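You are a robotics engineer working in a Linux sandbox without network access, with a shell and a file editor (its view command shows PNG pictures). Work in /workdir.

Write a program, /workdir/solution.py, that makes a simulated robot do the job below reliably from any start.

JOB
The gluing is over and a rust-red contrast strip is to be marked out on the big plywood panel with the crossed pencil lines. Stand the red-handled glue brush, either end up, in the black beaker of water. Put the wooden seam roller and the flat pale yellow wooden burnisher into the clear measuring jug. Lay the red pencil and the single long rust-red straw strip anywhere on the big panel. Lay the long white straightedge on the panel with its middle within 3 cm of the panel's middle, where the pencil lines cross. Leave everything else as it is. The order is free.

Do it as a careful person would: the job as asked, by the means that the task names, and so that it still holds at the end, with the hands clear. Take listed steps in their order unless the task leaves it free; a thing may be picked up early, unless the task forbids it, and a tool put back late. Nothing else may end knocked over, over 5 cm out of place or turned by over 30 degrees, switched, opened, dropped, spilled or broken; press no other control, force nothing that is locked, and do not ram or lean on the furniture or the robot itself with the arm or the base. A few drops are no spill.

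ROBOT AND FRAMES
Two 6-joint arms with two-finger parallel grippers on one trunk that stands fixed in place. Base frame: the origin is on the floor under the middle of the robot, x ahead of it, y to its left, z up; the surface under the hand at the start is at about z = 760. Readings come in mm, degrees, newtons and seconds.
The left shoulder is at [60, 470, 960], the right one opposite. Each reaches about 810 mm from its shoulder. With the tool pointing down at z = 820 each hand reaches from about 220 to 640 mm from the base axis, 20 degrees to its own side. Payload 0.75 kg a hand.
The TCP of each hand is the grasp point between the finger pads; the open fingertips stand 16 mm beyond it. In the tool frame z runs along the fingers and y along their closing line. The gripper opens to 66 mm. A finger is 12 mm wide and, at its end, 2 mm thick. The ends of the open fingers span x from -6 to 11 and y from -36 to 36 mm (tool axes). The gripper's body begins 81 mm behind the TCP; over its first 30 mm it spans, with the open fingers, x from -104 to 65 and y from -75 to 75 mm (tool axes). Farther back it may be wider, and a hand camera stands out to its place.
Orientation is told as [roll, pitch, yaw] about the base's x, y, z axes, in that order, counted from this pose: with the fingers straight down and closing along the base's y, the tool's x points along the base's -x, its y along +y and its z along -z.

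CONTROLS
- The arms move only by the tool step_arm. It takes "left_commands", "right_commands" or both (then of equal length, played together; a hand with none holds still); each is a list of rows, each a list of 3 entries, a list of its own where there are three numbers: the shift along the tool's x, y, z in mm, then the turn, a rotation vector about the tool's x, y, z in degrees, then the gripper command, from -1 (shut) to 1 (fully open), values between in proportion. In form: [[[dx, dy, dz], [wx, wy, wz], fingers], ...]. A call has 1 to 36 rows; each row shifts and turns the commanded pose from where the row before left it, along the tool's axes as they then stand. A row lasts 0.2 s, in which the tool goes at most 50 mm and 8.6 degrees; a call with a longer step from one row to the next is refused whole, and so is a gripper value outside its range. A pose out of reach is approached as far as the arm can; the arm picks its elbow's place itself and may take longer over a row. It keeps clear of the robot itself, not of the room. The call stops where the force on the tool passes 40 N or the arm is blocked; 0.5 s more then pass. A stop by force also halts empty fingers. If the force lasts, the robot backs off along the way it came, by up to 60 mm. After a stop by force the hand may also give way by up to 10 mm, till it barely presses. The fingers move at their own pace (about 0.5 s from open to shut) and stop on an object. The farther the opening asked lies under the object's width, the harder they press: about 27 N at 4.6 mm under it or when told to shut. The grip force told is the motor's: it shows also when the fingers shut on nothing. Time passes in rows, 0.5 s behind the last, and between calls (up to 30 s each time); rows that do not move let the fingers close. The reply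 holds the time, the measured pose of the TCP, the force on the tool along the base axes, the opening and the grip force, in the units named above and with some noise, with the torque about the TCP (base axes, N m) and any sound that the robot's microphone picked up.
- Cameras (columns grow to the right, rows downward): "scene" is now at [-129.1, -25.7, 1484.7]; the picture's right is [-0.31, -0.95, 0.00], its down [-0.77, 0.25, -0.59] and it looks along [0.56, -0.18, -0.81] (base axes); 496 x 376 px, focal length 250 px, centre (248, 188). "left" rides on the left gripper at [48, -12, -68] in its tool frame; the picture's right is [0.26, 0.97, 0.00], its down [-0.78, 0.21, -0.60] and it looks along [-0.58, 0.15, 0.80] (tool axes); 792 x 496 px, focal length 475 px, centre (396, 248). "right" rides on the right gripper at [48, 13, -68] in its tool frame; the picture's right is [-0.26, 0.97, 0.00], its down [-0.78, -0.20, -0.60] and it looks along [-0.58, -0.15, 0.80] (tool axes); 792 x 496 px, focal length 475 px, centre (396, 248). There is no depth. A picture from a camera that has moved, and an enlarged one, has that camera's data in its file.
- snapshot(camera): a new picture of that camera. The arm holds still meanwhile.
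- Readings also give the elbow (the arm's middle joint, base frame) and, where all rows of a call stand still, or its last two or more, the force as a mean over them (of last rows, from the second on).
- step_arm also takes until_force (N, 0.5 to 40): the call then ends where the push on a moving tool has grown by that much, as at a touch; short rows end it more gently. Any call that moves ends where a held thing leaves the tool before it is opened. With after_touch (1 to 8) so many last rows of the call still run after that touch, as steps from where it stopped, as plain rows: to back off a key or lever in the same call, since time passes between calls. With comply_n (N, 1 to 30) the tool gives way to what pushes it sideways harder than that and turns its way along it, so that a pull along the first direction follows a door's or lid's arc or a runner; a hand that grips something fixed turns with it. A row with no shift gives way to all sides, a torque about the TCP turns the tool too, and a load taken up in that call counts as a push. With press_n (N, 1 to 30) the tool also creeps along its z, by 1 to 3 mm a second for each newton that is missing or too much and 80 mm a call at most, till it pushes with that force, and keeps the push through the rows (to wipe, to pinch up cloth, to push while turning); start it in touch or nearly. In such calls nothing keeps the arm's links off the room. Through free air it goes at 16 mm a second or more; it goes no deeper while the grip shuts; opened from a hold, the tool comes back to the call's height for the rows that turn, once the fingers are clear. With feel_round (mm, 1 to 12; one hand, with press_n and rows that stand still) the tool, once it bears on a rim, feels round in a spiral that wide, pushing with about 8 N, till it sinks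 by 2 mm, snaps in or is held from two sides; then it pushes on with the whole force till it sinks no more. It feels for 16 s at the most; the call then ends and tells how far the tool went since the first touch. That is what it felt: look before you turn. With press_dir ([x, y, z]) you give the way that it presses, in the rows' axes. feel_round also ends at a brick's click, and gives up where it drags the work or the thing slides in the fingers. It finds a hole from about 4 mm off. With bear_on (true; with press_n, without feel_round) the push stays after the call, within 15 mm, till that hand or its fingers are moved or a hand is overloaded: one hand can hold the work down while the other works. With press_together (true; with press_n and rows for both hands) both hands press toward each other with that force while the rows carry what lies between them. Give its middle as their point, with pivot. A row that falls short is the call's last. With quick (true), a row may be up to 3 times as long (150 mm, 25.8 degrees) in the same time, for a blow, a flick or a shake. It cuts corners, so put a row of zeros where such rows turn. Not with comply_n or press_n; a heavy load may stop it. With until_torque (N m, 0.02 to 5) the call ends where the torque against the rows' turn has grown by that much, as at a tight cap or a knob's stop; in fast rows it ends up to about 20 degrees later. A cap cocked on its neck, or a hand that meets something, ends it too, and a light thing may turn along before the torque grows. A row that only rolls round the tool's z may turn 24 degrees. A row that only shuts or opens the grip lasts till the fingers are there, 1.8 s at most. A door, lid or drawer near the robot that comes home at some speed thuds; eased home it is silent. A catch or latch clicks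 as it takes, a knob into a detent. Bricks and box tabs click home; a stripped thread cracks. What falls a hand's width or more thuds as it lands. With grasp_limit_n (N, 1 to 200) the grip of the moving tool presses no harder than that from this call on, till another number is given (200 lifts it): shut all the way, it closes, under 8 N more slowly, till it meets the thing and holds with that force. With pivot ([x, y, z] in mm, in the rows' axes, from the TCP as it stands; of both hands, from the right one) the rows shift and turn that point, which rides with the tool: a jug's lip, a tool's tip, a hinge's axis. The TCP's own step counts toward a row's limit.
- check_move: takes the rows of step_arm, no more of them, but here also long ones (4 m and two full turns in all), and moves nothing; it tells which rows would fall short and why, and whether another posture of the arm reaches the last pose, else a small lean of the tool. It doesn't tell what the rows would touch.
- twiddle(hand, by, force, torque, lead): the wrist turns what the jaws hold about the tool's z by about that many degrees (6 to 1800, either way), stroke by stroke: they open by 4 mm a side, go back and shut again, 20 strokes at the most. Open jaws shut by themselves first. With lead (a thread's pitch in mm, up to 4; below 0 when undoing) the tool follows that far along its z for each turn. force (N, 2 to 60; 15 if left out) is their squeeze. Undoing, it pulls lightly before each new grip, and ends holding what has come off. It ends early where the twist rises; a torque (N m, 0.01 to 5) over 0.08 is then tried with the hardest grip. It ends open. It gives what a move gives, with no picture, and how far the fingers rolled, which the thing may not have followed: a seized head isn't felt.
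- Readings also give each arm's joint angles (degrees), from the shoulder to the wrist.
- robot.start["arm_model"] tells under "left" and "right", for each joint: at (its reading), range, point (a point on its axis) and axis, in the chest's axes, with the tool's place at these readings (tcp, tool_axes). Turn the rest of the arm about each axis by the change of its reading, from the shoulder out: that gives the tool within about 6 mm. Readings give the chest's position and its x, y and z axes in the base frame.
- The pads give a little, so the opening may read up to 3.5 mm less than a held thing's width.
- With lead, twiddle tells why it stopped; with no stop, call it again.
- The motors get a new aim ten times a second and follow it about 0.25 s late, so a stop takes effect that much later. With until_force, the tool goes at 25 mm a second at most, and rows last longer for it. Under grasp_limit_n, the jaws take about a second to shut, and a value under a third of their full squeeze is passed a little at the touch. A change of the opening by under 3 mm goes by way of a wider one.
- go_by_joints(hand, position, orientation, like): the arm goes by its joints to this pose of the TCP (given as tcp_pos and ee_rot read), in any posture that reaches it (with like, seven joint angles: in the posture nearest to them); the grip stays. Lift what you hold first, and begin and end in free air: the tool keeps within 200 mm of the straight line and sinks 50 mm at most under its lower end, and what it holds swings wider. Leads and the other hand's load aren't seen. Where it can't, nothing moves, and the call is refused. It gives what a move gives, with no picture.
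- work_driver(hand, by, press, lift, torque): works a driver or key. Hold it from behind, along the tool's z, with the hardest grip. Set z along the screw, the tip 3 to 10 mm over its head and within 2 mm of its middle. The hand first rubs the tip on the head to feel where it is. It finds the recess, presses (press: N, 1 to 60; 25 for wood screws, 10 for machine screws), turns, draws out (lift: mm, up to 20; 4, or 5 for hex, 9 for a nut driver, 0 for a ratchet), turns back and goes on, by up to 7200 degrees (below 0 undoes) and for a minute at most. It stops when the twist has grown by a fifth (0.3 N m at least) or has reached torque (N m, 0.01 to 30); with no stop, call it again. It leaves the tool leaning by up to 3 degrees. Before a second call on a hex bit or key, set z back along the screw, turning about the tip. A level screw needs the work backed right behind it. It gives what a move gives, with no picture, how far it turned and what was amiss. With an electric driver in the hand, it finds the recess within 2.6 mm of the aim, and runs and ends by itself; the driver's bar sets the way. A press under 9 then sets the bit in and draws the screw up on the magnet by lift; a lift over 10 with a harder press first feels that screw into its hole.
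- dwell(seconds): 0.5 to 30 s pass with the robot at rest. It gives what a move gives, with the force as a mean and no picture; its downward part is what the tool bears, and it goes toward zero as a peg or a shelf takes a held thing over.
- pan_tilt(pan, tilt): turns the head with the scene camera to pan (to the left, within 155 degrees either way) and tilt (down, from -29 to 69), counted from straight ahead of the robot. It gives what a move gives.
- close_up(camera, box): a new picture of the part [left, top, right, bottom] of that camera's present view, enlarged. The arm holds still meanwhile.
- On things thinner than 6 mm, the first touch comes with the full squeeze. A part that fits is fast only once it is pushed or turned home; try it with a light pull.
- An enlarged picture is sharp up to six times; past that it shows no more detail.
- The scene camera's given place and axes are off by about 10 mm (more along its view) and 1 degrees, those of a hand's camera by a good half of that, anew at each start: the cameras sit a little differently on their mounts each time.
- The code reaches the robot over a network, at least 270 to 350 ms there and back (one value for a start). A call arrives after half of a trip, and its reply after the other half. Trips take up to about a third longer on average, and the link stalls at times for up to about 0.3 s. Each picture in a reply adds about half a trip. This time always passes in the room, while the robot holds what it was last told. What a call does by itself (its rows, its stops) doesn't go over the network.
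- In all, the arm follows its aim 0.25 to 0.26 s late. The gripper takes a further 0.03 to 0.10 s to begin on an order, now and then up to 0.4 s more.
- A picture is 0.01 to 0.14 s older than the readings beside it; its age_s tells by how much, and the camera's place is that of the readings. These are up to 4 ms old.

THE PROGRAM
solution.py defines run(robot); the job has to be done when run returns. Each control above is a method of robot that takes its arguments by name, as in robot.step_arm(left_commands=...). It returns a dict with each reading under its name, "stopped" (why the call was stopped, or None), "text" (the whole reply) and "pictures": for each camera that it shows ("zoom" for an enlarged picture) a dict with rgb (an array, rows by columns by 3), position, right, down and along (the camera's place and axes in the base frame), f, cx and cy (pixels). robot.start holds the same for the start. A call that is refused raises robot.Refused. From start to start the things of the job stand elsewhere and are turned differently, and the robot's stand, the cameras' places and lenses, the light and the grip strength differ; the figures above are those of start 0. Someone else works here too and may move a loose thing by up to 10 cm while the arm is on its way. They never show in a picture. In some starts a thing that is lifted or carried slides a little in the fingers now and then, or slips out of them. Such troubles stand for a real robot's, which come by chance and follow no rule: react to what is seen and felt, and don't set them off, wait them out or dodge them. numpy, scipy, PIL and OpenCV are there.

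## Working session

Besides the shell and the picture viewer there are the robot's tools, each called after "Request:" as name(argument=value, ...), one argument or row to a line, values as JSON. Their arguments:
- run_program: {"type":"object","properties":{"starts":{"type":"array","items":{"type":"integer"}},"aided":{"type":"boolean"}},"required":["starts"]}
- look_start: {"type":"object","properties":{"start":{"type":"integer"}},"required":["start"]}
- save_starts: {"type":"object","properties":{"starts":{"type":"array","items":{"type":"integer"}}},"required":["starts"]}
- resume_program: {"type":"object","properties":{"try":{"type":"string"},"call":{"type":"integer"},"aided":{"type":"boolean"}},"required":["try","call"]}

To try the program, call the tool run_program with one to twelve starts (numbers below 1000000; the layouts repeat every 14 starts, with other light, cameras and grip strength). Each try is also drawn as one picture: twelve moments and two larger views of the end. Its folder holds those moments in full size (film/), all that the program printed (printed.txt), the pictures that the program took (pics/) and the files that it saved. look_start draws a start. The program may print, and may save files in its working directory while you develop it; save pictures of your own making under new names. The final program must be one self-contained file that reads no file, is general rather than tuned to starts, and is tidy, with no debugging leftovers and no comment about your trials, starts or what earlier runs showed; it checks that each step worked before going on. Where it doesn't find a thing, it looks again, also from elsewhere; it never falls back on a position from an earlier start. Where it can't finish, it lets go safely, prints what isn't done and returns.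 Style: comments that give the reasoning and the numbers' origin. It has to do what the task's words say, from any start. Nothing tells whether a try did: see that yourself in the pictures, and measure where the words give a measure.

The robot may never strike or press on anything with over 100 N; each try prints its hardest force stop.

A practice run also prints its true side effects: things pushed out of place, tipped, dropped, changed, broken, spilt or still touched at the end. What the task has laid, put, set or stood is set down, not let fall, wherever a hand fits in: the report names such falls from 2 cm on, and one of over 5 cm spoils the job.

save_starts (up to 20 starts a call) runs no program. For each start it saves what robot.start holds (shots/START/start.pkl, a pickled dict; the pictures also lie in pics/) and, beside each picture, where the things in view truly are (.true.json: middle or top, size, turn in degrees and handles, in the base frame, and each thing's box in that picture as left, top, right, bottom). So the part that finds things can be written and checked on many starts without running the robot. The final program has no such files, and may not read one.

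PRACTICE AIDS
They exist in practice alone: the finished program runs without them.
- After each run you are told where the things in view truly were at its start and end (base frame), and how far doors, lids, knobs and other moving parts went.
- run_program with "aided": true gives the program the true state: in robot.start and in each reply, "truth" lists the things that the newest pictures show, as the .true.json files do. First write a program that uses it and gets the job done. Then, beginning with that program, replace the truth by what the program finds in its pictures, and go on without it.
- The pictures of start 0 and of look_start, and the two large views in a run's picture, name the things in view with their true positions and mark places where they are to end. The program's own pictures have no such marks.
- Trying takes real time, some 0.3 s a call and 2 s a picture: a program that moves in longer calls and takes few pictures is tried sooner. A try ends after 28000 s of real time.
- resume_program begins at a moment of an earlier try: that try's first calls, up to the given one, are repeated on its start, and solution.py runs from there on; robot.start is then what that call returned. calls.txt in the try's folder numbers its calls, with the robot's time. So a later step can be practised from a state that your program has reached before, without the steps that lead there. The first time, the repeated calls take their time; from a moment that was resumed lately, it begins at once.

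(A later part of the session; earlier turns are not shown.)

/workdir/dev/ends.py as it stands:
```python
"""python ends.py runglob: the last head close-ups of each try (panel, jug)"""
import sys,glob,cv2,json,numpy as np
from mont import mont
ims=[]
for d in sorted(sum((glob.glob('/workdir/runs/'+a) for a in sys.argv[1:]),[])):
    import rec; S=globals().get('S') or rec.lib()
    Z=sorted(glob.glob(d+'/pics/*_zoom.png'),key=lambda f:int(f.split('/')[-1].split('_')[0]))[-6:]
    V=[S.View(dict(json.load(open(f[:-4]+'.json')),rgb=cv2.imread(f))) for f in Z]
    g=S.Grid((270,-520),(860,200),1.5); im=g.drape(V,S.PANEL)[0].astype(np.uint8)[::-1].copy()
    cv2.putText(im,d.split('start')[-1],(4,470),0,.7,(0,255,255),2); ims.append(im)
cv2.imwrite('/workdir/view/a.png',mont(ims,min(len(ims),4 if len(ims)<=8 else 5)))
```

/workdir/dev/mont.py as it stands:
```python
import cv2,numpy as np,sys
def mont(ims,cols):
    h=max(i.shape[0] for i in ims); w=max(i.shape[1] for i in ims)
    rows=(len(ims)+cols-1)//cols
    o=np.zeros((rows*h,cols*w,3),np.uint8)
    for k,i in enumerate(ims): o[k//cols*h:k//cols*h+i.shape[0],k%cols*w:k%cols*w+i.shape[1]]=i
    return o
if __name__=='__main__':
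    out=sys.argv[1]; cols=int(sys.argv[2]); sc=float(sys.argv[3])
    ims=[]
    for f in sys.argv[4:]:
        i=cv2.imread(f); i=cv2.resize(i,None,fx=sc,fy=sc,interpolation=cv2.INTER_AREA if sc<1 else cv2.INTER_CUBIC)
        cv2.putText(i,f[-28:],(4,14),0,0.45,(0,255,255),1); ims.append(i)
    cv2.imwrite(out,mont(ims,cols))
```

```bash
cd /workdir; python dev/ends.py '020_*'; for s in 79 81 82; do echo == $s; grep -n -E "SETBACK|plan |replan|slid|standing|grip" runs/020_start$s/notes.txt | cut -c1-170; done
```

```text
== 79
6:40 plan roller 9.1 [7.6 -3.9 0.59 0.00 -51 3.7 -91]
12:48 grip 19.5 21
14:51 slid 1.3 19.5
17:55 slid 1.1 19.5
26:67 plan roller 10.0 [-56 24 -0.28 0.56 17.3 92 -18.6 -13.3 -11.5 3.5]
32:75 grip 22 23
34:78 slid 2.1 22
38:84 slid 1.8 22
43:96 standing roller 0.54 [6.7 5.9 833]
48:102 plan burnishe 8.4 [50 30 0.14 -0.44 7.4 77 16.7 3.2 23 12.9]
54:110 grip 25 25
56:113 slid 1.2 25
60:118 slid 2.3 25
65:130 standing burnishe 0.31 [-25 27 838]
70:136 plan brush 10.0 [-49 0.04 -0.21 0.51 23 -153 79 -11.3 -2.1 0.00]
76:144 grip 11.0 10.4
77:145 SETBACK the glue brush slipped out
79:146 SETBACK stopped in row 1 (right hand): the held thing left the tool; the commanded pose is now the measured one
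84:154 plan brush 10.0 [-21 -0.02 -0.52 0.27 21 68 1.1 -7.2 -1.8 0.00]
90:162 grip 13.6 12.0
92:165 slid 1.3 13.6
96:170 slid 4.2 13.6
101:182 standing brush 0.32 [8.6 24 845]
105:188 plan straight 5.8 [60 -19.7 -0.09 -5.3 0.25 -0.68 4.1]
106:188 plan pencil 14.0 [0.02 -0.00 -0.49 0.00 -49 -109 4.2]
112:196 grip 6.1 7.6
121:211 plan straight 5.9 [58 -22 -0.35 -5.3 -0.01 -0.08 6.4]
122:211 plan straw 14.0 [-0.16 0.03 0.04 0.00 -51 -50 3.5]
133:223 grip 1.7 9.0
142:238 plan straight 5.8 [56 -25 0.65 -5.3 0.13 -1.0 -0.15]
148:246 grip 40 40
== 81
7:40 plan roller 9.0 [-7.9 -13.5 -1.0 0.00 -121 -109 -51]
13:48 grip 23 23
15:51 slid 3.6 23
18:55 slid 3.0 23
28:67 plan roller 5.0 [13.0 40 -0.13 0.00 47 -9.1 -92]
31:67 plan burnishe 9.2 [-0.03 7.4 -0.89 0.00 -50 31 -65]
37:75 grip 23 24
39:78 slid 4.0 23
42:82 slid 2.7 23
52:94 plan roller 4.9 [-61 28 -1.0 0.41 6.0 122 -46 15.8 -18.5 3.9]
54:94 plan burnishe 8.6 [-61 17.1 -0.24 0.45 18.1 57 -7.1 -15.6 -8.6 3.0]
57:98 SETBACK the burnisher is not where it was seen
64:106 plan roller 5.1 [-61 32 1.0 0.60 10.6 -25 64 2.6 16.8 1.3]
66:106 plan burnishe 10.0 [-61 24 -1.0 0.41 6.0 -7.4 51 4.1 31 8.6]
72:114 grip 21 22
74:117 slid 2.4 21
78:122 slid 5.3 21
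83:135 standing burnishe 0.24 [-2.8 -3.0 825]
90:141 plan roller 4.9 [-61 27 -0.67 0.93 11.1 -63 80 0.48 27 12.7]
92:141 plan brush 10.0 [-17.7 0.00 -0.25 0.43 12.2 117 -42 3.8 -6.3 0.00]
98:149 grip 13.5 12.2
100:152 slid 4.8 13.5
104:157 slid 2.9 13.0
109:169 standing brush 0.28 [-3.7 27 846]
116:175 plan roller 4.7 [18.8 17.0 0.13 0.00 -82 -113 -5.5]
117:175 plan straight 10.0 [7.5 -28 -0.63 -3.3 -0.06 0.18 0.03]
123:183 grip 40 40
134:198 plan roller 4.9 [-61 27 -0.59 0.86 11.1 -64 80 0.32 27 12.5]
135:198 plan straw 0.00 [-1.2 -0.65 0.62 0.00 12.5 -44 62]
136:198 plan pencil 13.9 [-0.01 -3.6 0.15 0.00 2.7 -137 49]
142:206 grip 6.2 7.6
153:221 plan roller 4.9 [-61 27 -0.63 0.88 11.2 -63 80 0.27 27 12.4]
154:221 plan straw 0.00 [-4.0 0.08 0.69 0.00 -12.3 -19.7 14.1]
160:229 grip 21 22
162:232 slid 1.0 21
166:237 slid 12.6 21
167:237 SETBACK the seam roller slid in the fingers
169:240 slid 0.33 21
170:240 replan 3.2 [-15.5 0.06 -0.78 0.34 6.9 -14.8 29 22 13.0 0.00]
174:246 slid 0.14 21
176:247 SETBACK something is in the way
178:250 slid 0.23 21
179:250 replan 3.2 [-15.5 0.06 -0.78 0.34 6.9 -14.8 29 22 13.0 0.00]
183:256 slid 0.01 21
188:269 standing roller 0.33 [35 6.0 847]
193:275 plan straw 13.8 [0.14 1.8 1.0 0.00 -49 -49 3.6]
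206:289 grip 1.5 9.0
== 82
6:39 plan roller 9.0 [0.06 -6.4 -0.70 0.00 -69 -125 -21]
12:47 grip 21 22
14:50 slid 0.56 21
17:54 slid 3.0 21
25:66 plan roller 9.1 [-61 17.7 -0.63 0.82 21 68 8.6 -19.3 6.1 4.4]
31:74 grip 21 22
33:77 slid 5.0 21
37:83 slid 7.8 21
38:83 SETBACK the seam roller slid in the fingers
40:86 slid 0.41 21
41:86 replan 10.4 [-6.1 2.8 0.82 0.46 13.5 21 9.9 -2.0 8.6 1.4]
45:93 slid 0.09 21
50:106 standing roller 0.52 [6.0 2.6 833]
55:112 plan burnishe 6.3 [-62 33 -0.16 0.29 7.2 129 -80 -36 0.66 6.8]
61:120 grip 21 22
63:123 slid 4.2 21
67:128 slid 0.03 21
72:141 standing burnishe 0.14 [-11.5 -19.9 832]
77:147 plan brush 10.0 [-56 0.04 -0.79 0.59 10.6 65 8.8 1.9 -10.0 0.00]
83:155 grip 10.1 9.8
85:158 slid 5.3 10.1
87:159 SETBACK stopped in row 8 (right hand): the held thing left the tool; the commanded pose is now the measured one
88:160 SETBACK the glue brush slipped out
93:168 plan brush 10.0 [-23 -0.03 -0.03 0.44 18.0 93 -2.0 -4.1 -4.1 0.00]
99:176 grip 13.2 12.0
101:179 slid 1.8 13.2
105:184 slid 1.7 13.2
110:196 standing brush 0.33 [-0.25 28 848]
114:202 plan straight 10.0 [-8.8 40 0.84 3.4 0.49 -0.09 0.06]
120:210 grip 40 40
128:225 plan pencil 14.0 [-0.01 -0.02 -0.76 0.00 -51 -108 -3.9]
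134:233 grip 5.5 7.6
143:248 plan straw 14.0 [-3.3 -0.01 0.19 0.00 -55 -55 -179]
154:260 grip 1.7 9.0
```

View /workdir/view/a.png

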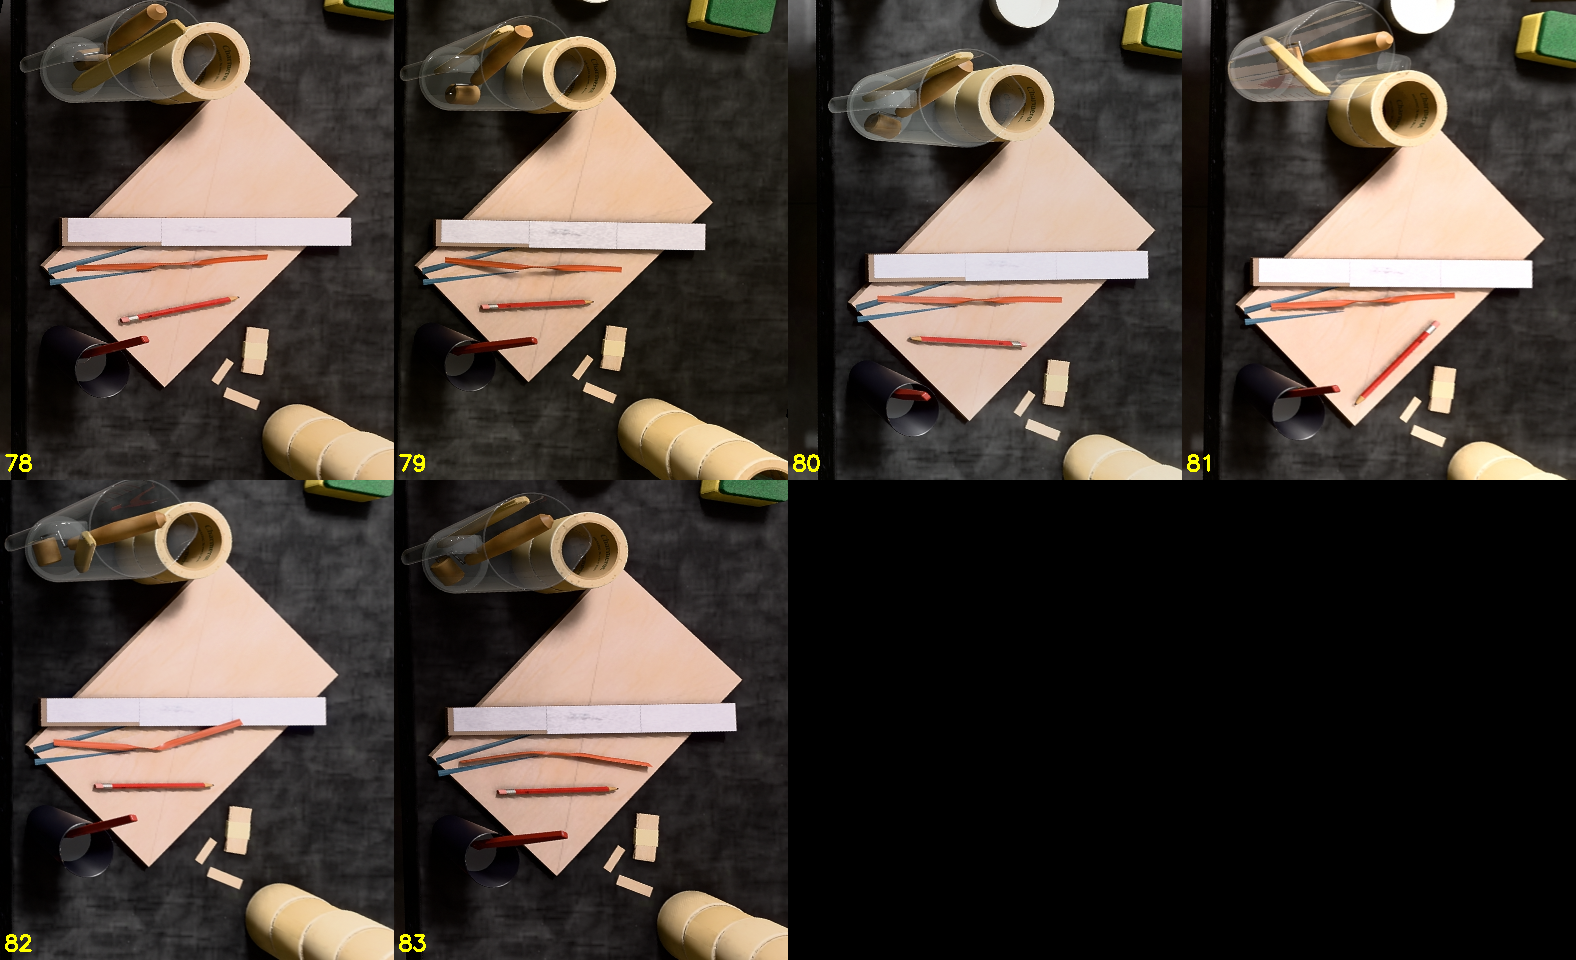

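```bash
cd /workdir; for d in runs/01[2-9]_start* runs/020_start*; do [ -f $d/notes.txt ] && { echo "== $d: $(grep -c -E 'slipped|left the tool' $d/notes.txt) slips"; grep -E -A14 "plan brush" $d/notes.txt | grep -E "plan brush|grip|slid|slipped" | cut -c1-70 | tr '\n' '|' | cut -c1-330; echo; }; done 2>/dev/null | tail -60
```

```text
== runs/015_start46: 0 slips
174 plan brush 10.0 [-15.7 0.00 -0.93 0.51 14.6 -79 20 -3.2 -6.6 0.00]|182 grip 13.7 12.4|185 slid 1.9 13.7|191 slid 2.8 13.7|

== runs/015_start49: 0 slips
167 plan brush 10.0 [-61 0.01 -0.43 0.77 17.9 59 37 -8.7 -5.3 0.00]|175 grip 9.2 9.3|178 slid 5.0 9.2|184 slid 7.5 9.1|184 SETBACK the glue brush slid in the fingers|

== runs/016_start51: 0 slips
166 plan brush 10.0 [-54 0.02 -0.76 0.55 11.6 76 11.8 0.98 -9.9 0.00]|174 grip 10.1 10.0|177 slid 1.6 10.1|182 slid 1.7 10.1|

== runs/016_start52: 0 slips
173 plan brush 10.0 [-39 0.02 -0.74 0.05 14.4 115 10.4 -1.6 -8.7 0.00]|181 grip 11.4 11.4|184 slid 2.6 11.4|189 slid 1.6 11.4|

== runs/016_start53: 0 slips
192 plan brush 10.0 [-32 0.02 -0.08 0.14 19.2 91 6.1 -5.7 4.6 0.00]|200 grip 12.5 12.0|203 slid 2.8 12.5|208 slid 2.5 12.2|

== runs/016_start54: 0 slips
187 plan brush 10.0 [-57 0.02 -0.90 0.38 16.7 86 3.5 -2.6 -4.2 0.00]|195 grip 10.0 9.7|198 slid 4.5 10.0|203 slid 4.4 10.0|

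== runs/019_start70: 0 slips
157 plan brush 10.0 [-27 0.00 -0.33 0.50 19.3 87 -6.5 -5.4 -3.5 0.00]|165 grip 12.9 12.3|168 slid 2.1 12.9|174 slid 2.6 12.9|

== runs/019_start71: 0 slips
144 plan brush 10.0 [-32 0.02 -0.10 0.26 20 106 -12.0 -8.1 4.6 0.00]|152 grip 12.2 12.0|155 slid 4.5 12.2|160 slid 2.9 12.2|

== runs/019_start72: 0 slips
139 plan brush 10.0 [-23 0.00 -0.36 0.60 21 67 12.0 -9.3 -2.5 0.00]|147 grip 13.4 12.0|150 slid 3.3 13.3|155 slid 3.5 13.3|

== runs/019_start73: 0 slips
136 plan brush 10.0 [-23 0.03 -0.77 0.30 16.3 -156 50 -3.3 10.1 0.00]|144 grip 13.0 12.0|147 slid 3.8 13.0|152 slid 2.9 13.0|

== runs/019_start74: 0 slips
135 plan brush 10.0 [-54 0.01 -0.37 0.87 18.6 79 33 -7.2 -7.3 0.00]|143 grip 10.3 10.0|146 slid 1.9 10.3|151 slid 2.2 10.3|

== runs/019_start75: 0 slips
262 plan brush 10.0 [-19.2 -0.00 -0.33 0.11 19.6 89 17.5 -6.4 0.85 0.0|270 grip 13.8 12.1|273 slid 2.1 13.8|278 slid 2.7 13.8|

== runs/019_start76: 5 slips
155 plan brush 10.0 [-63 0.01 0.70 0.66 19.7 105 12.6 -7.8 -5.4 0.00]|163 grip 9.8 9.1|166 slid 4.0 9.8|171 slid 1.2 9.4|

== runs/019_start77: 5 slips
154 plan brush 10.0 [-19.2 -0.00 -0.33 0.11 19.6 89 17.5 -6.4 0.85 0.0|162 grip 13.1 12.1|165 slid 3.5 13.1|171 slid 2.2 13.1|

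== runs/020_start78: 0 slips
146 plan brush 10.0 [-56 0.02 -0.96 0.43 16.2 99 4.2 -3.4 -7.4 0.00]|154 grip 10.6 9.8|157 slid 3.5 10.6|163 slid 1.2 10.6|

== runs/020_start79: 3 slips
136 plan brush 10.0 [-49 0.04 -0.21 0.51 23 -153 79 -11.3 -2.1 0.00]|144 grip 11.0 10.4|145 SETBACK the glue brush slipped out|154 plan brush 10.0 [-21 -0.02 -0.52 0.27 21 68 1.1 -7.2 -1.8 0.00]|162 grip 13.6 12.0|165 slid 1.3 13.6|170 slid 4.2 13.6|

== runs/020_start80: 0 slips
136 plan brush 10.0 [-39 0.03 -0.61 0.55 9.5 101 17.7 2.8 -9.7 0.00]|144 grip 11.8 11.4|147 slid 3.3 11.8|152 slid 2.8 11.7|

== runs/020_start81: 0 slips
141 plan brush 10.0 [-17.7 0.00 -0.25 0.43 12.2 117 -42 3.8 -6.3 0.00]|149 grip 13.5 12.2|152 slid 4.8 13.5|157 slid 2.9 13.0|

== runs/020_start82: 3 slips
147 plan brush 10.0 [-56 0.04 -0.79 0.59 10.6 65 8.8 1.9 -10.0 0.00]|155 grip 10.1 9.8|158 slid 5.3 10.1|160 SETBACK the glue brush slipped out|168 plan brush 10.0 [-23 -0.03 -0.03 0.44 18.0 93 -2.0 -4.1 -4.1 0.00]|176 grip 13.2 12.0|179 slid 1.8 13.2|184 slid 1.7 13.2|

== runs/020_start83: 0 slips
146 plan brush 10.0 [-24 -0.00 -0.59 0.31 19.5 73 -6.4 -5.7 -3.2 0.00]|154 grip 13.1 12.1|157 slid 3.4 13.1|162 slid 1.4 13.1|
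```

```bash
cd /workdir; cat src/f_plan.py
```

```text
# ---------------------------------------------------------------- plans

SLACK = 6.0                    # between each open finger and the thing, on the way down
LET_GO = 4.0                   # and when letting go
HOVER = 45.0                   # height above a grasp or a laying place from which the hand comes straight down
ENOUGH, LEAST = 10.0, 3.0      # room that plans strive for, and the least they accept (the hand is true to 2 mm)


class Grasp:
    """The tool's place and axes in the frame of the thing that it holds."""

    def __init__(self, kind, place, axes, width):
        self.kind, self.place, self.axes, self.width = kind, place, axes, width
        self.opening = np.minimum(width + 2 * SLACK, FULL_OPENING)

    def tool(self, thing):
        return thing.middle + turned(thing.axes, self.place), thing.axes @ self.axes

    def load(self, p, R):
        axes = R @ back(self.axes)
        return Thing(self.kind, p - turned(axes, self.place), axes)

    def tips_above_floor(self, thing, panel, opening):
        tips = spread_out(*self.tool(thing), np.concatenate([fingertips(self.width), fingertips(opening)], -2))
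        return (tips[..., 2] - np.where(panel.inset(tips) > -4, PANEL, TABLE)).min(-1)

    def room(self, space, thing, opening, rise=HOVER):
        """For hand and arm at this grasp of the thing, and on the way straight up from it."""
        p, R = self.tool(thing)
        rooms = [space.hand_room(p + z * UP, R, self.width, opening) for z in (0, 20)]
        rooms += [space.arm_room(space.arm.joints(p + z * UP, R)) for z in (0, rise)]
        return np.minimum.reduce(rooms)


def find_grasp(grasp, p, R, views):
    """The grasp as the views show it now: between the flat pads a thing can slide and swing."""
    before = grasp.load(p, R)
    likeness = Likeness(grasp.kind, views, p)
    pads = p + R @ [2.5, 0, TIP - 4]

    def build(x):
        along, up, aside, swing = x.T
        swung = R @ rot('y', swing) @ R.T
        return Thing(grasp.kind, pads + turned(swung, before.middle - pads + turned(before.axes, xyz(along, aside, up))),
                     swung @ before.axes)

    def score(x):
        # A change has to earn its place: one of the sizes here costs 4 % of a perfect match.
        return likeness(build(x)) - 0.04 * length(x / [8, 4, 2, 6])

    tops = np.array([climb(score, np.zeros(4), [4, 2, 1, 3]), search(score, [-40, -8, -2, -80], [40, 8, 2, 80])])
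    best = tops[np.argmax(score(tops))]
    now = build(best)
    note('held', best, likeness(build(np.array([best, 0 * best]))))
    return Grasp(grasp.kind, (p - now.middle) @ now.axes, now.axes.T @ R, grasp.width)


def grasping(space, thing, s, lean, flip, roll=0.0, anywhere=False):
    """The fingers across a thing at `s`, their tips leaning toward its far end; and the room for that."""
    kind = thing.kind
    width = 2 * np.maximum(kind.half_width(s - 6), kind.half_width(s + 6))
    axes = rot('x', roll) @ pointing(180 * (np.asarray(flip) > 0), lean, 0)
    # The tips go down past its underside as far as the floor lets them, but stay 1.5 mm above
    # that, so as to leave any straw there alone. Only for the straw itself they go right down.
    depth = min(kind.thickness / 2 + 3, 10)
    lower_corner = 6 * np.abs(np.sin(np.radians(lean)))
    higher_finger = width / 2 * np.abs(np.sin(np.radians(roll)))
    grasp = Grasp(kind, xyz(s, 0, lower_corner - higher_finger - depth) - axes @ [2.5, 0, TIP], axes, width)
    rise = np.maximum(1.5 * (kind is not STRAW) - grasp.tips_above_floor(thing, space.panel, grasp.opening), 0)
    grasp.place = grasp.place + rise[..., None] * UP
    bite = depth - rise + kind.thickness / 2       # how far the tips reach below its top
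    # The fingers widen by 12 degrees a side; where they lean over a wider part they would close on that.
    flank = s - np.sign(lean) * (8 + depth * np.tan(np.radians(np.abs(lean) + 12)))
    room = np.minimum(ENOUGH + 3 * (bite - min(0.75 * kind.thickness, 18) + 2.5),
                      ENOUGH + 4 - 2 * (kind.half_width(flank) - width / 2))
    return grasp, room if anywhere else np.minimum(room, grasp.room(space, thing, grasp.opening))


def merit(*rooms):
    """The tightest spot decides; the others count a little, so that the search can make headway."""
    rooms = np.minimum(np.broadcast_arrays(*rooms), ENOUGH + 4)
    return np.minimum(rooms.min(0), ENOUGH) + 0.2 * rooms.mean(0)


class Plan:
    """How to grasp a thing, where it is to go, and the least room left at either end."""

    def __init__(self, thing, grasp, goal, rooms, vessel=None):
        self.thing, self.grasp, self.goal, self.vessel = thing, grasp, goal, vessel
        self.room = np.minimum.reduce(np.broadcast_arrays(*rooms))


def plan_laying(space, thing, taken, held=None, then=None, anywhere=False):
    """To a place on the panel clear of the points `taken`, or for the straightedge to its middle.

    `held` is a grasp already made; `then` is one that has to be possible afterwards.
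    With `anywhere`, the grasp need not be possible where the thing lies now.
    """
    kind, panel = thing.kind, space.panel
    here, there = space.around(thing.middle, 270), space.around(panel.middle, 330)
    # It had better not lie on the flat straws of the marquetry, but it may.
    z = there.points[:, 2] - PANEL
    flat = Space(space.arm, panel, there.points[z < 16])
    ground = Space(space.arm, panel, np.concatenate([there.points[(z >= 16) & (z < 70)], taken]))
    reach, most_roll = (6, 14) if kind is STRAIGHTEDGE else (170, 0)

    def build(x):
        s, lean, flip, roll, dx, dy, yaw = x.T
        grasp, picking = (held, FAR) if held else grasping(here, thing, s, lean, flip, roll, anywhere)
        goal = Thing(kind, at_height(panel.middle + x[..., 4:6], PANEL + kind.thickness / 2), rot('z', thing.yaw + yaw))
        opening = grasp.width + 2 * LET_GO
        drop = np.maximum(-grasp.tips_above_floor(goal, panel, opening), 0)
        # A laid thing is given more room than the hand, as it may shift when it is let go.
        inset, free = panel.inset(goal.hull()).min(-1), ground.thing_room(goal)
        goal.middle = goal.middle + drop[..., None] * UP
        rooms = [picking, grasp.room(there, goal, opening), 0.7 * free, FAR if kind is STRAIGHTEDGE else 0.7 * inset]
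        if then:
            rooms.append(then.room(there, goal, then.opening))
        # Near the middle and upright is the firmest grasp; a short carry is the safest.
        cost = 0.05 * np.abs(s) + (0.12 if kind is STRAW else 0.03) * np.abs(lean) + 0.1 * np.abs(roll) + 0.1 * drop
        cost += 0.004 * np.abs(yaw) + 0.003 * length(goal.middle - thing.middle)
        cost += 0.02 * (FAR - free) + 0.15 * np.maximum(ENOUGH - flat.thing_room(goal), 0)
        if kind is STRAIGHTEDGE:       # turned, it sweeps over the bench; across the panel, it leaves the straw no room
            cost += 0.1 * np.hypot(dx, dy) + 0.1 * np.abs(yaw) + 0.08 * np.abs(wrap(goal.yaw - panel.angle, 180))
        if kind is STRAW:              # a kink from the pinch can throw its ends aside by some 40 mm
            cost += 0.12 * np.maximum(FAR - inset, 0) + 0.02 * (FAR - free)
        return Plan(thing, grasp, goal, rooms), merit(*rooms) - cost

    x = search(lambda x: build(x)[1], [kind.hold[0], -40, -1, -most_roll, -reach, -reach, -180],
               [kind.hold[1], 40, 1, most_roll, reach, reach, 180], count=6000)
    plan = build(x)[0]
    plan.x = x
    return plan


def plan_standing(space, thing, vessel, held=None, anywhere=False):
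    """Into a vessel: down to its floor and leaning close to its wall, so that it has no way to fall."""
    kind, panel = thing.kind, space.panel
    here, there = space.around(thing.middle, 270), space.around(vessel.xy, 190)
    there = Space(space.arm, panel, there.points[there.points[:, 2] > vessel.floor + 15])
    contents = Space(space.arm, panel, vessel.content_points())

    def build(x):
        s, lean, flip, down, tilt, toward, spin, foot, aside, gap = x.T
        down = np.where(down > 0, 1, -1)
        grasp, picking = (held, FAR) if held else grasping(here, thing, s, lean * down, flip, anywhere=anywhere)
        goal = standing(kind, vessel, down, tilt, toward, spin, foot, aside, gap)
        hull = goal.hull()
        wall = np.where(hull[..., 2] < vessel.rim + 3,
                        vessel.radius(hull[..., 2]) - length(hull[..., :2] - vessel.xy), FAR)
        beside = [contents.thing_room(Thing(kind, goal.middle + z * UP, goal.axes)) for z in (0, 25, 55, 90)]
        # It does no harm if the thing brushes the wall or what is in there; only the hand must not.
        rooms = [picking, wall.min(-1) + 5, np.minimum.reduce(beside) + 5,
                 grasp.room(there, goal, grasp.width + 2 * LET_GO, vessel.rim - vessel.floor + 20)]
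        topple = np.where(hull[..., 2] > vessel.rim - 50, wall, FAR).min(-1)
        cost = 0.3 * gap + 0.1 * topple + 0.03 * np.abs(lean)
        if kind is not BURNISHER:      # the brush is steadiest bristles down; wheel up, the roller blocks the jug
            cost += 3 * (down < 0)
        if vessel is BEAKER:       # the hand should not hide it from the head
            cost += np.maximum(unit(toward) @ unit(bearing(vessel.xy)) + 0.3, 0)
        cost += 1.5 * (grasp.axes[..., 0, 0] * down > 0)      # the hand camera should see the lower end
        return Plan(thing, grasp, goal, rooms, vessel), merit(*rooms) - cost

    r = vessel.radii[0]
    x = search(lambda x: build(x)[1], [kind.hold[0], -10, -1, -1, 6, -180, -80, 8 - r, 12 - r, 0],
               [kind.hold[1], 40, 1, 1, 30, 180, 80, 0.6 * r, r - 12, 16], count=6000, restarts=6)
    plan = build(x)[0]
    plan.x = x
    return plan


def plan_view(space, target):
    """A tool pose from which the hand camera sees the target past the fingers, as steeply as it can."""
    arm = space.arm

    def build(x):
        heading, lean, toward, sideways = x.T
        R = pointing(heading, lean, toward)
        ray = turned(R @ arm.mount[1], xyz(sideways, -0.25, 1))       # in the picture's upper, free part
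        ray /= length(ray)[..., None]
        p = target - 320 * ray - R @ arm.mount[0]
        room = np.minimum(space.hand_room(p, R, 0, FULL_OPENING) - 20, space.arm_room(arm.joints(p, R)))
        return (p, R), np.minimum(room, 15) - 10 * ray[..., 2] - np.abs(sideways)

    return build(search(lambda x: build(x)[1], [-180, 0, -180, -0.4], [180, 45, 180, 0.4], 1500, 2))[0]
```

```bash
cd /workdir; cat src/d_things.py
```

```text
# ---------------------------------------------------------------- finding the things

def tints(rgb):
    """How much each pixel has of each colour. Hue and saturation withstand shade and exposure."""
    r, g, b = blur(rgb, 0.6).transpose(2, 0, 1)
    hue = (g - b) / np.maximum(r - b, 1)       # 0 is red and 1 yellow; the plywood is at 0.37
    saturation = (r - b) / (r + 10)            # the plywood's is 0.2
    lit = ramp(r, 50, 90)
    yellowness = ramp((g - b) / (r + 60), 0.115, 0.155) * lit      # shadows on the plywood stay under this
    return {'red': ramp(hue, 0.21, 0.15) * ramp(saturation, 0.25, 0.45) * lit,
            'rust': ramp(hue, 0.12, 0.19) * ramp(hue, 0.40, 0.33) * ramp(saturation, 0.28, 0.45) * lit,
            'beech': ramp(hue, 0.36, 0.44) * ramp(hue, 0.70, 0.60) * yellowness,
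            'yellow': ramp(hue, 0.47, 0.57) * yellowness,
            'white': ramp(saturation, 0.12, 0.06) * ramp(saturation, -0.2, -0.12) * ramp(r, 110, 150)}


class Kind:
    """A long thing. Outlines are pairs of (mm along it from its middle, half width there)."""

    def __init__(self, name, thickness, flank, hold, outline, droop=0.0, **coloured):
        self.name, self.thickness = name, thickness
        self.hold = hold           # the stretch along it that is good to grip
        self.droop = droop         # how far its ends hang when it is carried
        self.flank = flank         # heights of its near and far contour in a slanting view
        self.outline = np.array(outline, float).T
        self.half = self.outline[0, -1]
        self.stations = np.linspace(-self.half, self.half, int(self.half / 4) * 2 + 1)
        self.spine = 0 * self.stations     # how far aside its middle line runs at each station
        # For each colour, points that have it (weight 1) and points round it that do not (-1):
        # rows of place along and across, weight, and the outline's normal along and across.
        self.probes = {}
        for tint, edge in coloured.items():
            along, half = np.array(edge, float).T
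            s = np.linspace(along[0] + 1, along[-1] - 1, int(np.clip(np.ptp(along) / 5, 3, 30)))
            w = np.interp(s, along, half)
            points = [(s, side * across, weight, 0, side) for side in (-1, 1)
                      for across, weight in ((0.3 * w, 1), (w - 1.2, 1), (w + 2, -1), (w + 5, -1))]
            points += [(along[end] + way * beyond, np.linspace(-0.6, 0.6, 4) * half[end], weight, way, 0)
                       for end, way in ((0, -1), (-1, 1)) for beyond, weight in ((-2, 1), (2.5, -1))]
            self.probes[tint] = np.concatenate([np.stack(np.broadcast_arrays(*p), 1) for p in points])

    def half_width(self, s):
        return np.interp(s, *self.outline)

    def spine_at(self, s):
        return np.interp(s, self.stations, self.spine) if self.spine.any() else 0.0

    def bend_to(self, spine):
        for probes in self.probes.values():
            probes[:, 1] += np.interp(probes[:, 0], self.stations, spine - self.spine)
        self.spine = spine


# Sizes as measured in the pictures. The brush runs from handle to bristles, the roller from
# handle to wheel (its wire frame included), the burnisher from its blunt to its pointed end.
BRUSH = Kind('glue brush', 8, (-2.5, 2.5), (-70, 25), [(-91, 3), (-22, 6.2), (30, 4.2), (44, 10), (91, 10.5)],
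             red=[(-91, 3), (-22, 6.2), (30, 4.2), (44, 9.3)], yellow=[(67, 10), (91, 10)])
HANDLE = [(-74.5, 3), (-70.5, 10.5), (-27, 12.3), (-10, 11.5), (8, 10), (28.5, 7.5)]
ROLLER = Kind('seam roller', 26, (-4, 4), (-61, 20), HANDLE + [(33, 8), (36, 25), (61, 25), (74.5, 19)],
              beech=HANDLE + [(31, 2), (42, 2), (45, 18), (74.5, 18)])
BURNISHER = Kind('burnisher', 9, (-3, 3), (-62, 50), [(-75, 10.5), (50, 12.7), (68, 8), (75, 2)],
                 yellow=[(-75, 10.5), (50, 12.7), (68, 8), (75, 2)])
PENCIL = Kind('pencil', 7.5, (-1.5, 1.5), (-45, 45), [(-86, 3.8), (86, 3.8)],
              red=[(-63, 3.8), (73, 3.8)], beech=[(73, 3.5), (85, 1.5)])
STRAW = Kind('rust straw', 0.5, (0, 0), (-25, 25), [(-140, 4.5), (140, 4.5)], 35, rust=[(-140, 4.5), (140, 4.5)])
STRAIGHTEDGE = Kind('straightedge', 8, (4, 4), (-60, 60), [(-209, 20), (209, 20)], white=[(-205, 20), (205, 20)])
KINDS = [ROLLER, BURNISHER, BRUSH, STRAIGHTEDGE, PENCIL, STRAW]
LOOK_ALIKES = [{BRUSH, PENCIL}, {ROLLER, BURNISHER}]
FOUND = 0.5                    # a thing's own outline scores 0.7 to 0.95, chance likenesses under 0.5


class Thing:
    """A thing's pose: its middle, and axes along it, across it and through its thickness."""

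    def __init__(self, kind, middle, axes, score=1.0):
        self.kind, self.middle, self.axes, self.score = kind, middle, axes, score

    @property
    def yaw(self):
        return bearing(self.axes[..., 0])

    def at(self, s, across=0.0, up=0.0):
        return spread_out(self.middle, self.axes, xyz(s, across, up))

    def pieces(self):
        """Its hull in four lengths, each of them about convex."""
        return np.array_split(self.hull().reshape(4, -1, 3), 4, axis=1)

    def hull(self):
        """Points on its four long edges; seen from the side, its ends are rounded."""
        kind, s = self.kind, self.kind.stations
        half = np.minimum(kind.thickness / 2, kind.thickness / 5 + kind.half - np.abs(s))
        return np.concatenate([self.at(s, kind.spine + a * kind.half_width(s), b * half)
                               for a in (-1, 1) for b in (-1, 1)], -2)


def resting(kind, xy, yaw, panel):
    """The thing as it lies there: on the bench, on the panel, or tipped over the panel's edge."""
    s = kind.stations
    flat = Thing(kind, at_height(xy, 0), rot('z', yaw))
    floor = np.max([panel.floor(flat.at(s, side * 0.5 * kind.half_width(s))) for side in (-1, 1)], 0)
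    # It comes to rest on the line that clears the floor everywhere and holds its middle lowest.
    slopes = np.array(sorted(np.linspace(-0.15, 0.15, 61), key=abs))
    heights = (floor - slopes[:, None] * s).max(1)
    i = np.argmin(heights.round(2))
    return Thing(kind, at_height(xy, heights[i] + kind.thickness / 2), flat.axes @ rot('y', -np.degrees(slopes[i])))


def probe_points(probes, poses, heights):
    """Where the probes lie for each of a batch of poses (x, y, yaw)."""
    x = poses[:, None]
    return at_height(x[..., :2] + probes[:, :1] * unit(x[..., 2]) + probes[:, 1:2] * unit(x[..., 2] + 90), heights)


def refine(thing, views, panel, share=0.4, slide=True):
    """Fits the outline to the views, which have to show that share of it."""
    kind = thing.kind
    start = np.r_[thing.middle[:2], thing.yaw]
    parts = []
    for view in views:
        for tint, probes in kind.probes.items():
            points = thing.at(probes[:, 0], probes[:, 1])
            seen = view.margin(view.pixel(points)) > 4
            if seen.any():
                view.tints = view.tints or tints(view.rgb)
                far = (((points - view.place) @ thing.axes)[:, :2] * probes[:, 3:]).sum(1) > 0
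                image = blur(view.tints[tint], 0.8 * view.f / length(thing.middle - view.place))
                parts.append((view, probes[seen], (points[:, 2] + np.take(kind.flank, far))[seen], image))
    weight = sum((part[1][:, 2] > 0).sum() for part in parts)
    if weight < share * sum((probes[:, 2] > 0).sum() for probes in kind.probes.values()):
        return Thing(kind, thing.middle, thing.axes, 0.0)

    def match(poses):
        return sum(sample(image, view.pixel(probe_points(probes, poses, heights))) @ probes[:, 2]
                   for view, probes, heights, image in parts) / weight

    # What the views leave open stays as it was: a shift of 10 mm costs a little of the score.
    scale = np.array([10, 10, 600 / kind.half])
    best = climb(lambda poses: match(poses) - 0.01 * (((poses - start) / scale) ** 2).sum(1), start, 0.35 * scale, 7, 120)
    # Only the ends tell the place along it, so that is searched by itself.
    slides = np.arange(-kind.half, kind.half, 1.0) if slide else np.zeros(1)
    poses = best + slides[:, None] * np.r_[unit(best[2]), 0]
    scores = match(poses)
    moved = np.abs((poses - start)[:, :2] @ unit(best[2])) / kind.half
    best = poses[np.argmax(ndimage.gaussian_filter1d(scores, 2) - 0.1 * moved)]
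    found = resting(kind, best[:2], best[2], panel)
    found.score = scores.max()
    return found


def trace_straw(viewpoints, panel):
    """The straw, if its whole length shows; `viewpoints` holds a list of views for each.

    Once pinched it is kinked and twisted and fits no outline, but it is still the one long thin
    rust line. It is glossy: the part that glares from one viewpoint has to come from another.
    """
    def direction(points):
        return bearing(np.linalg.svd(points - points.mean(0), full_matrices=False)[2][0])

    grid = Grid((BENCH_EDGE, BENCH_LOW[1]), BENCH_HIGH, 1.5)
    for floor in (TABLE, PANEL):
        maps = [tints(grid.drape(views, floor + 1.5)[0]) for views in viewpoints]
        # Fringes of that colour also run along the pencil, and fainter ones along shadows.
        reds = [ndimage.binary_opening(m['red'] > 0.5, np.ones((3, 3))) for m in maps]
        line = np.any([(m['rust'] > 0.8) & ~grow(red, 2) for m, red in zip(maps, reds)], 0)
        blobs = ndimage.label(grow(line | np.any(reds, 0), 6))[0][line]
        for blob in np.nonzero(np.bincount(blobs) > 200)[0]:
            xy = grid.xy[line][blobs == blob]
            s = xy @ unit(direction(xy))
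            off = np.abs(s - (s.min() + s.max()) / 2)
            middle = np.argsort(off)[:40]
            inset = panel.inset(xy[middle].mean(0))
            whole = 1.8 < np.ptp(s) / STRAW.half < 2.2 and off[middle].max() < 22
            if whole and len(xy) * grid.step ** 2 < 20 * np.ptp(s) and (inset < 0 if floor == TABLE else inset > -15):
                # Its pose is that of the middle piece, where it is gripped; the rest is kept as its shape.
                straw = resting(STRAW, xy[middle].mean(0), direction(xy[off < 30]), panel)
                along, across = ((xy - straw.middle[:2]) @ straw.axes[:2, :2]).T
                STRAW.bend_to(np.array([np.median(across[np.argsort(np.abs(along - s))[:25]]) for s in STRAW.stations]))
                return straw
    return None


def find_things(views, panel, kinds=KINDS):
    """The things that show in views taken from one place, by kind."""
    grid = Grid((BENCH_EDGE, BENCH_LOW[1]), BENCH_HIGH, 1.5)
    maps = tints(grid.drape(views, PANEL + 2)[0])
    matches = []
    for kind in kinds:
        # Any pixel of the main colour may be the middle, with the thing running as the edges there do.
        image = maps[next(iter(kind.probes))]
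        gy, gx = np.gradient(blur(image, 1.5))
        grain = np.degrees(np.arctan2(blur(2 * gx * gy, 14), blur(gx * gx - gy * gy, 14))) / 2 + 90
        cells = np.argwhere((image > 0.5) & (grid.xy[..., 0] > BENCH_EDGE + 30))
        cells = tuple(cells[::len(cells) // 4000 + 1].T)
        if len(cells[0]) == 0:
            continue
        poses = np.concatenate([np.c_[grid.xy[cells], grain[cells] + flip] for flip in (0, 180)])
        scores = sum(sample(maps[tint], grid.cell(probe_points(probes, poses, PANEL))) @ probes[:, 2]
                     for tint, probes in kind.probes.items())
        for _ in range(4):
            x = poses[np.argmax(scores)]
            scores[(length(poses[:, :2] - x[:2]) < 0.7 * kind.half) & (np.abs(wrap(poses[:, 2] - x[2])) < 20)] = -np.inf
            match = refine(resting(kind, x[:2], x[2], panel), views, panel)
            if match.score > 0.3:       # once more, as its height is known only once its place is
                matches.append(refine(match, views, panel))
    found = {}
    for match in sorted(matches, key=lambda thing: -thing.score):
        taken = any({match.kind, kind} in LOOK_ALIKES and abs(wrap(match.yaw - other.yaw, 180)) < 10
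                    and (np.abs((match.middle - other.middle) @ other.axes)[:2] < (80, 6)).all()
                    for kind, other in found.items())
        if match.score > FOUND and match.kind not in found and not taken:
            found[match.kind] = match
    return found


class Vessel:
    """A round vessel: inner radius at its floor and rim, and the circles (z, radius) that show."""

    def __init__(self, name, floor, rim, radii, circles, handle=None):
        self.name, self.floor, self.rim, self.radii = name, floor, rim, radii
        self.circles, self.handle = circles, handle
        self.xy, self.spout, self.contents = None, None, {}

    def radius(self, z):
        return np.interp(z, (self.floor, self.rim), self.radii)

    def find(self, viewpoints, low=BENCH_LOW, high=BENCH_HIGH):
        """Its place and how well its circles show; `viewpoints` holds a list of views for each."""
        grid = Grid(np.array(low) - 70, np.array(high) + 70, 1.5)
        total = 0.0
        for views in viewpoints:
            for z, radius in self.circles:
                rgb, seen = grid.drape(views, z)
                # Both vessels are colourless and dim, which the round rolls of tape are not.
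                plain = ~grow(~seen | (np.ptp(rgb, axis=2) > 0.2 * rgb.max(2) + 14) | (rgb.mean(2) > 190), 2)
                gy, gx = np.gradient(blur(np.log(rgb.mean(2) + 10), 0.7))
                edge = (gx + 1j * gy) ** 2
                edge = edge / (np.abs(edge) + 0.025 ** 2) * plain       # strong edges count no more than fair ones
                reach = int(radius / grid.step) + 3
                y, x = np.mgrid[-reach:reach + 1, -reach:reach + 1]
                ring = np.exp(-(np.hypot(x, y) - radius / grid.step) ** 2 / 1.5)
                ring = ring / ring.sum() * np.exp(2j * np.arctan2(y, x))
                for part in (np.real, np.imag):
                    total = total + cv2.filter2D(part(edge).astype(np.float32), -1, part(ring).astype(np.float32),
                                                 borderType=cv2.BORDER_CONSTANT)
        peak = np.array(cv2.minMaxLoc(total)[3])
        near = np.clip(total - 0.8 * total.max(), 0, None) * (length(grid.xy - grid.place(peak)) < 5)
        return np.tensordot(near, grid.xy, 2) / (near.sum() + 1e-9), total.max() / len(self.circles) / len(viewpoints)

    def rim_radius(self, way):
        """The spout is a bulge of 10.5 mm in the jug's rim."""
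        return self.circles[0][1] + 10.5 * np.exp(-(wrap(way) / 16) ** 2)

    def find_spout(self, views):
        """The clear handle hardly shows, but it is opposite the spout, and the rim shows as a light line."""
        ways, aside = np.arange(0, 360, 3), np.arange(-18, 19, 3)
        radii = self.rim_radius(aside) + np.array([-3.5, -0.5, 2.5])[:, None, None]
        line = at_height(self.xy + radii[..., None] * unit(ways[:, None] + aside), self.rim)
        total = 0.0
        for view in views:
            pixels = view.pixel(line)
            level = sample(np.log(blur(view.rgb.mean(2), 0.6) + 10), pixels)
            total = total + ((level[1] - level[::2].max(0)).clip(0, 0.05) * (view.margin(pixels[1]) > 6)).sum(1)
        return ways[np.argmax(total)]

    def points(self):
        """Points on its wall and, if it has them, on spout and handle."""
        heights = np.r_[self.rim - np.array([0, 10, 25, 45, 65]), np.arange(TABLE + 3, self.rim - 75, 20)]
        points = [at_height(self.xy + (self.radius(z) + 1.5) * unit(np.arange(0, 360, 8)), z) for z in heights]
        if self.handle:
            aside = np.arange(-18, 19, 6)
            points.append(at_height(self.xy + self.rim_radius(aside)[:, None] * unit(self.spout + aside), self.rim))
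            z, r = np.array(self.handle, float).T
            points += [at_height(self.xy - r[:, None] * unit(self.spout) + across * unit(self.spout + 90), z)
                       for across in (-13, 0, 13)]
        return np.concatenate(points)

    def content_points(self):
        return np.concatenate([np.zeros((0, 3))] + [thin_out(thing.hull(), 5) for thing in self.contents.values()])


# Sizes as measured in the pictures; the handle's outside as (z, distance from the jug's axis).
JUG = Vessel('jug', TABLE + 4, TABLE + 145, (45, 56.5), [(905, 59.5), (760, 50), (760, 39.5)],
             handle=[(896, 66), (897, 77), (894, 87), (885, 95), (870, 99), (850, 99), (830, 99), (810, 97)])
BEAKER = Vessel('beaker', TABLE + 4, TABLE + 85, (26, 33), [(844, 35), (809, 31), (762, 29)])


class Likeness:
    """Rates batches of poses of a thing off the bench, held or standing, against some views.

    A thing in plain view scores nearly 1, and one that is not there below 0.
    """

    def __init__(self, kind, views, place):
        self.kind, self.parts = kind, []
        for view in views:
            # Under the hand and in a vessel it is dark, so these tests go by the colour's ratios alone.
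            r, g, b = blur(view.rgb, 0.8).transpose(2, 0, 1)
            hue = (g - b) / np.maximum(r - b, 1)
            red = ramp((r - g) / (r + 12), 0.2, 0.3) * ramp(hue, 0.26, 0.18)
            wood = ramp((g - b) / (r + 25), 0.14, 0.22) * ramp(hue, 0.33, 0.43)
            pixels_per_mm = view.f / length(place - view.place)
            self.parts += [(view, probes, blur(red if tint == 'red' else wood, 0.8 * pixels_per_mm))
                           for tint, probes in kind.probes.items()]
        self.most = 0.65 * sum((probes[:, 2] > 0).sum() for _, probes, _ in self.parts)

    def __call__(self, things):
        total = 0.0
        for view, probes, image in self.parts:
            s, across, weight = probes[:, :3].T
            spine = things.at(s)
            normal = np.cross(things.axes[..., 0], things.middle - view.place)
            side = normal / length(normal)[..., None]
            # The probes are turned to face the camera and drawn in to the width that it sees.
            w, facing = self.kind.half_width(s), (side * things.axes[..., 1]).sum(-1, keepdims=True) ** 2
            seen = np.sqrt(w ** 2 * facing + np.minimum(w, self.kind.thickness / 2) ** 2 * (1 - facing))
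            pixels = view.pixel(spine + side[:, None] * (across + across.clip(-w, w) * (seen / w - 1))[..., None])
            tinted = sample(image, pixels)
            # A part seen end-on covers few pixels, and counts the less for it.
            share = length(normal)[:, None] / length(spine - view.place) * (view.margin(pixels) > 2)
            total = total + (np.where(weight > 0, tinted - 0.35, -0.5 * tinted) * share).sum(1)
        return total / self.most


def standing(kind, vessel, down, tilt, toward, spin, foot, aside, gap):
    """A thing with its `down` end (1 or -1) `gap` above the vessel's floor and its top tilted `toward`."""
    # Without spin, the face that lay upward, and the hand with it, looks away from the tilt.
    axes = rot('z', toward) @ rot('y', tilt) @ rot('z', spin + 90 * (down + 1)) @ rot('y', 90 * down)
    lowest = Thing(kind, np.zeros(3), axes).hull()[..., 2].min(-1)
    middle = turned(rot('z', toward), xyz(foot, aside, 0)) - (kind.half * down)[..., None] * axes[..., 0]
    return Thing(kind, at_height(vessel.xy + middle[..., :2], vessel.floor + gap - lowest), axes)


def find_standing(kind, vessel, views):
    """The pose, leaning on the vessel's wall, in which the thing fits the views best."""
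    likeness = Likeness(kind, views, at_height(vessel.xy, vessel.rim))
    low, high = vessel.radii

    def build(x):
        down, foot_way, foot_out, top_way, top_out, spin, gap = x.T
        foot = np.sqrt(foot_out)[..., None] * (low - 3) * unit(foot_way)
        run = top_out[..., None] * unit(top_way) - foot
        toward, tilt = bearing(run), np.degrees(np.arctan2(length(run), vessel.rim - vessel.floor))
        return standing(kind, vessel, np.where(down > 0, 1, -1), tilt, toward, spin,
                        (foot * unit(toward)).sum(-1), (foot * unit(toward + 90)).sum(-1), gap)

    x = search(lambda x: likeness(build(x)), [-1, -200, 0, -200, 0.5 * high, -100, 0],
               [1, 200, 1, 200, high + 10, 100, 12], count=10000, restarts=6)
    thing = build(x)
    thing.score = likeness(build(x[None]))[0]
    return thing
```

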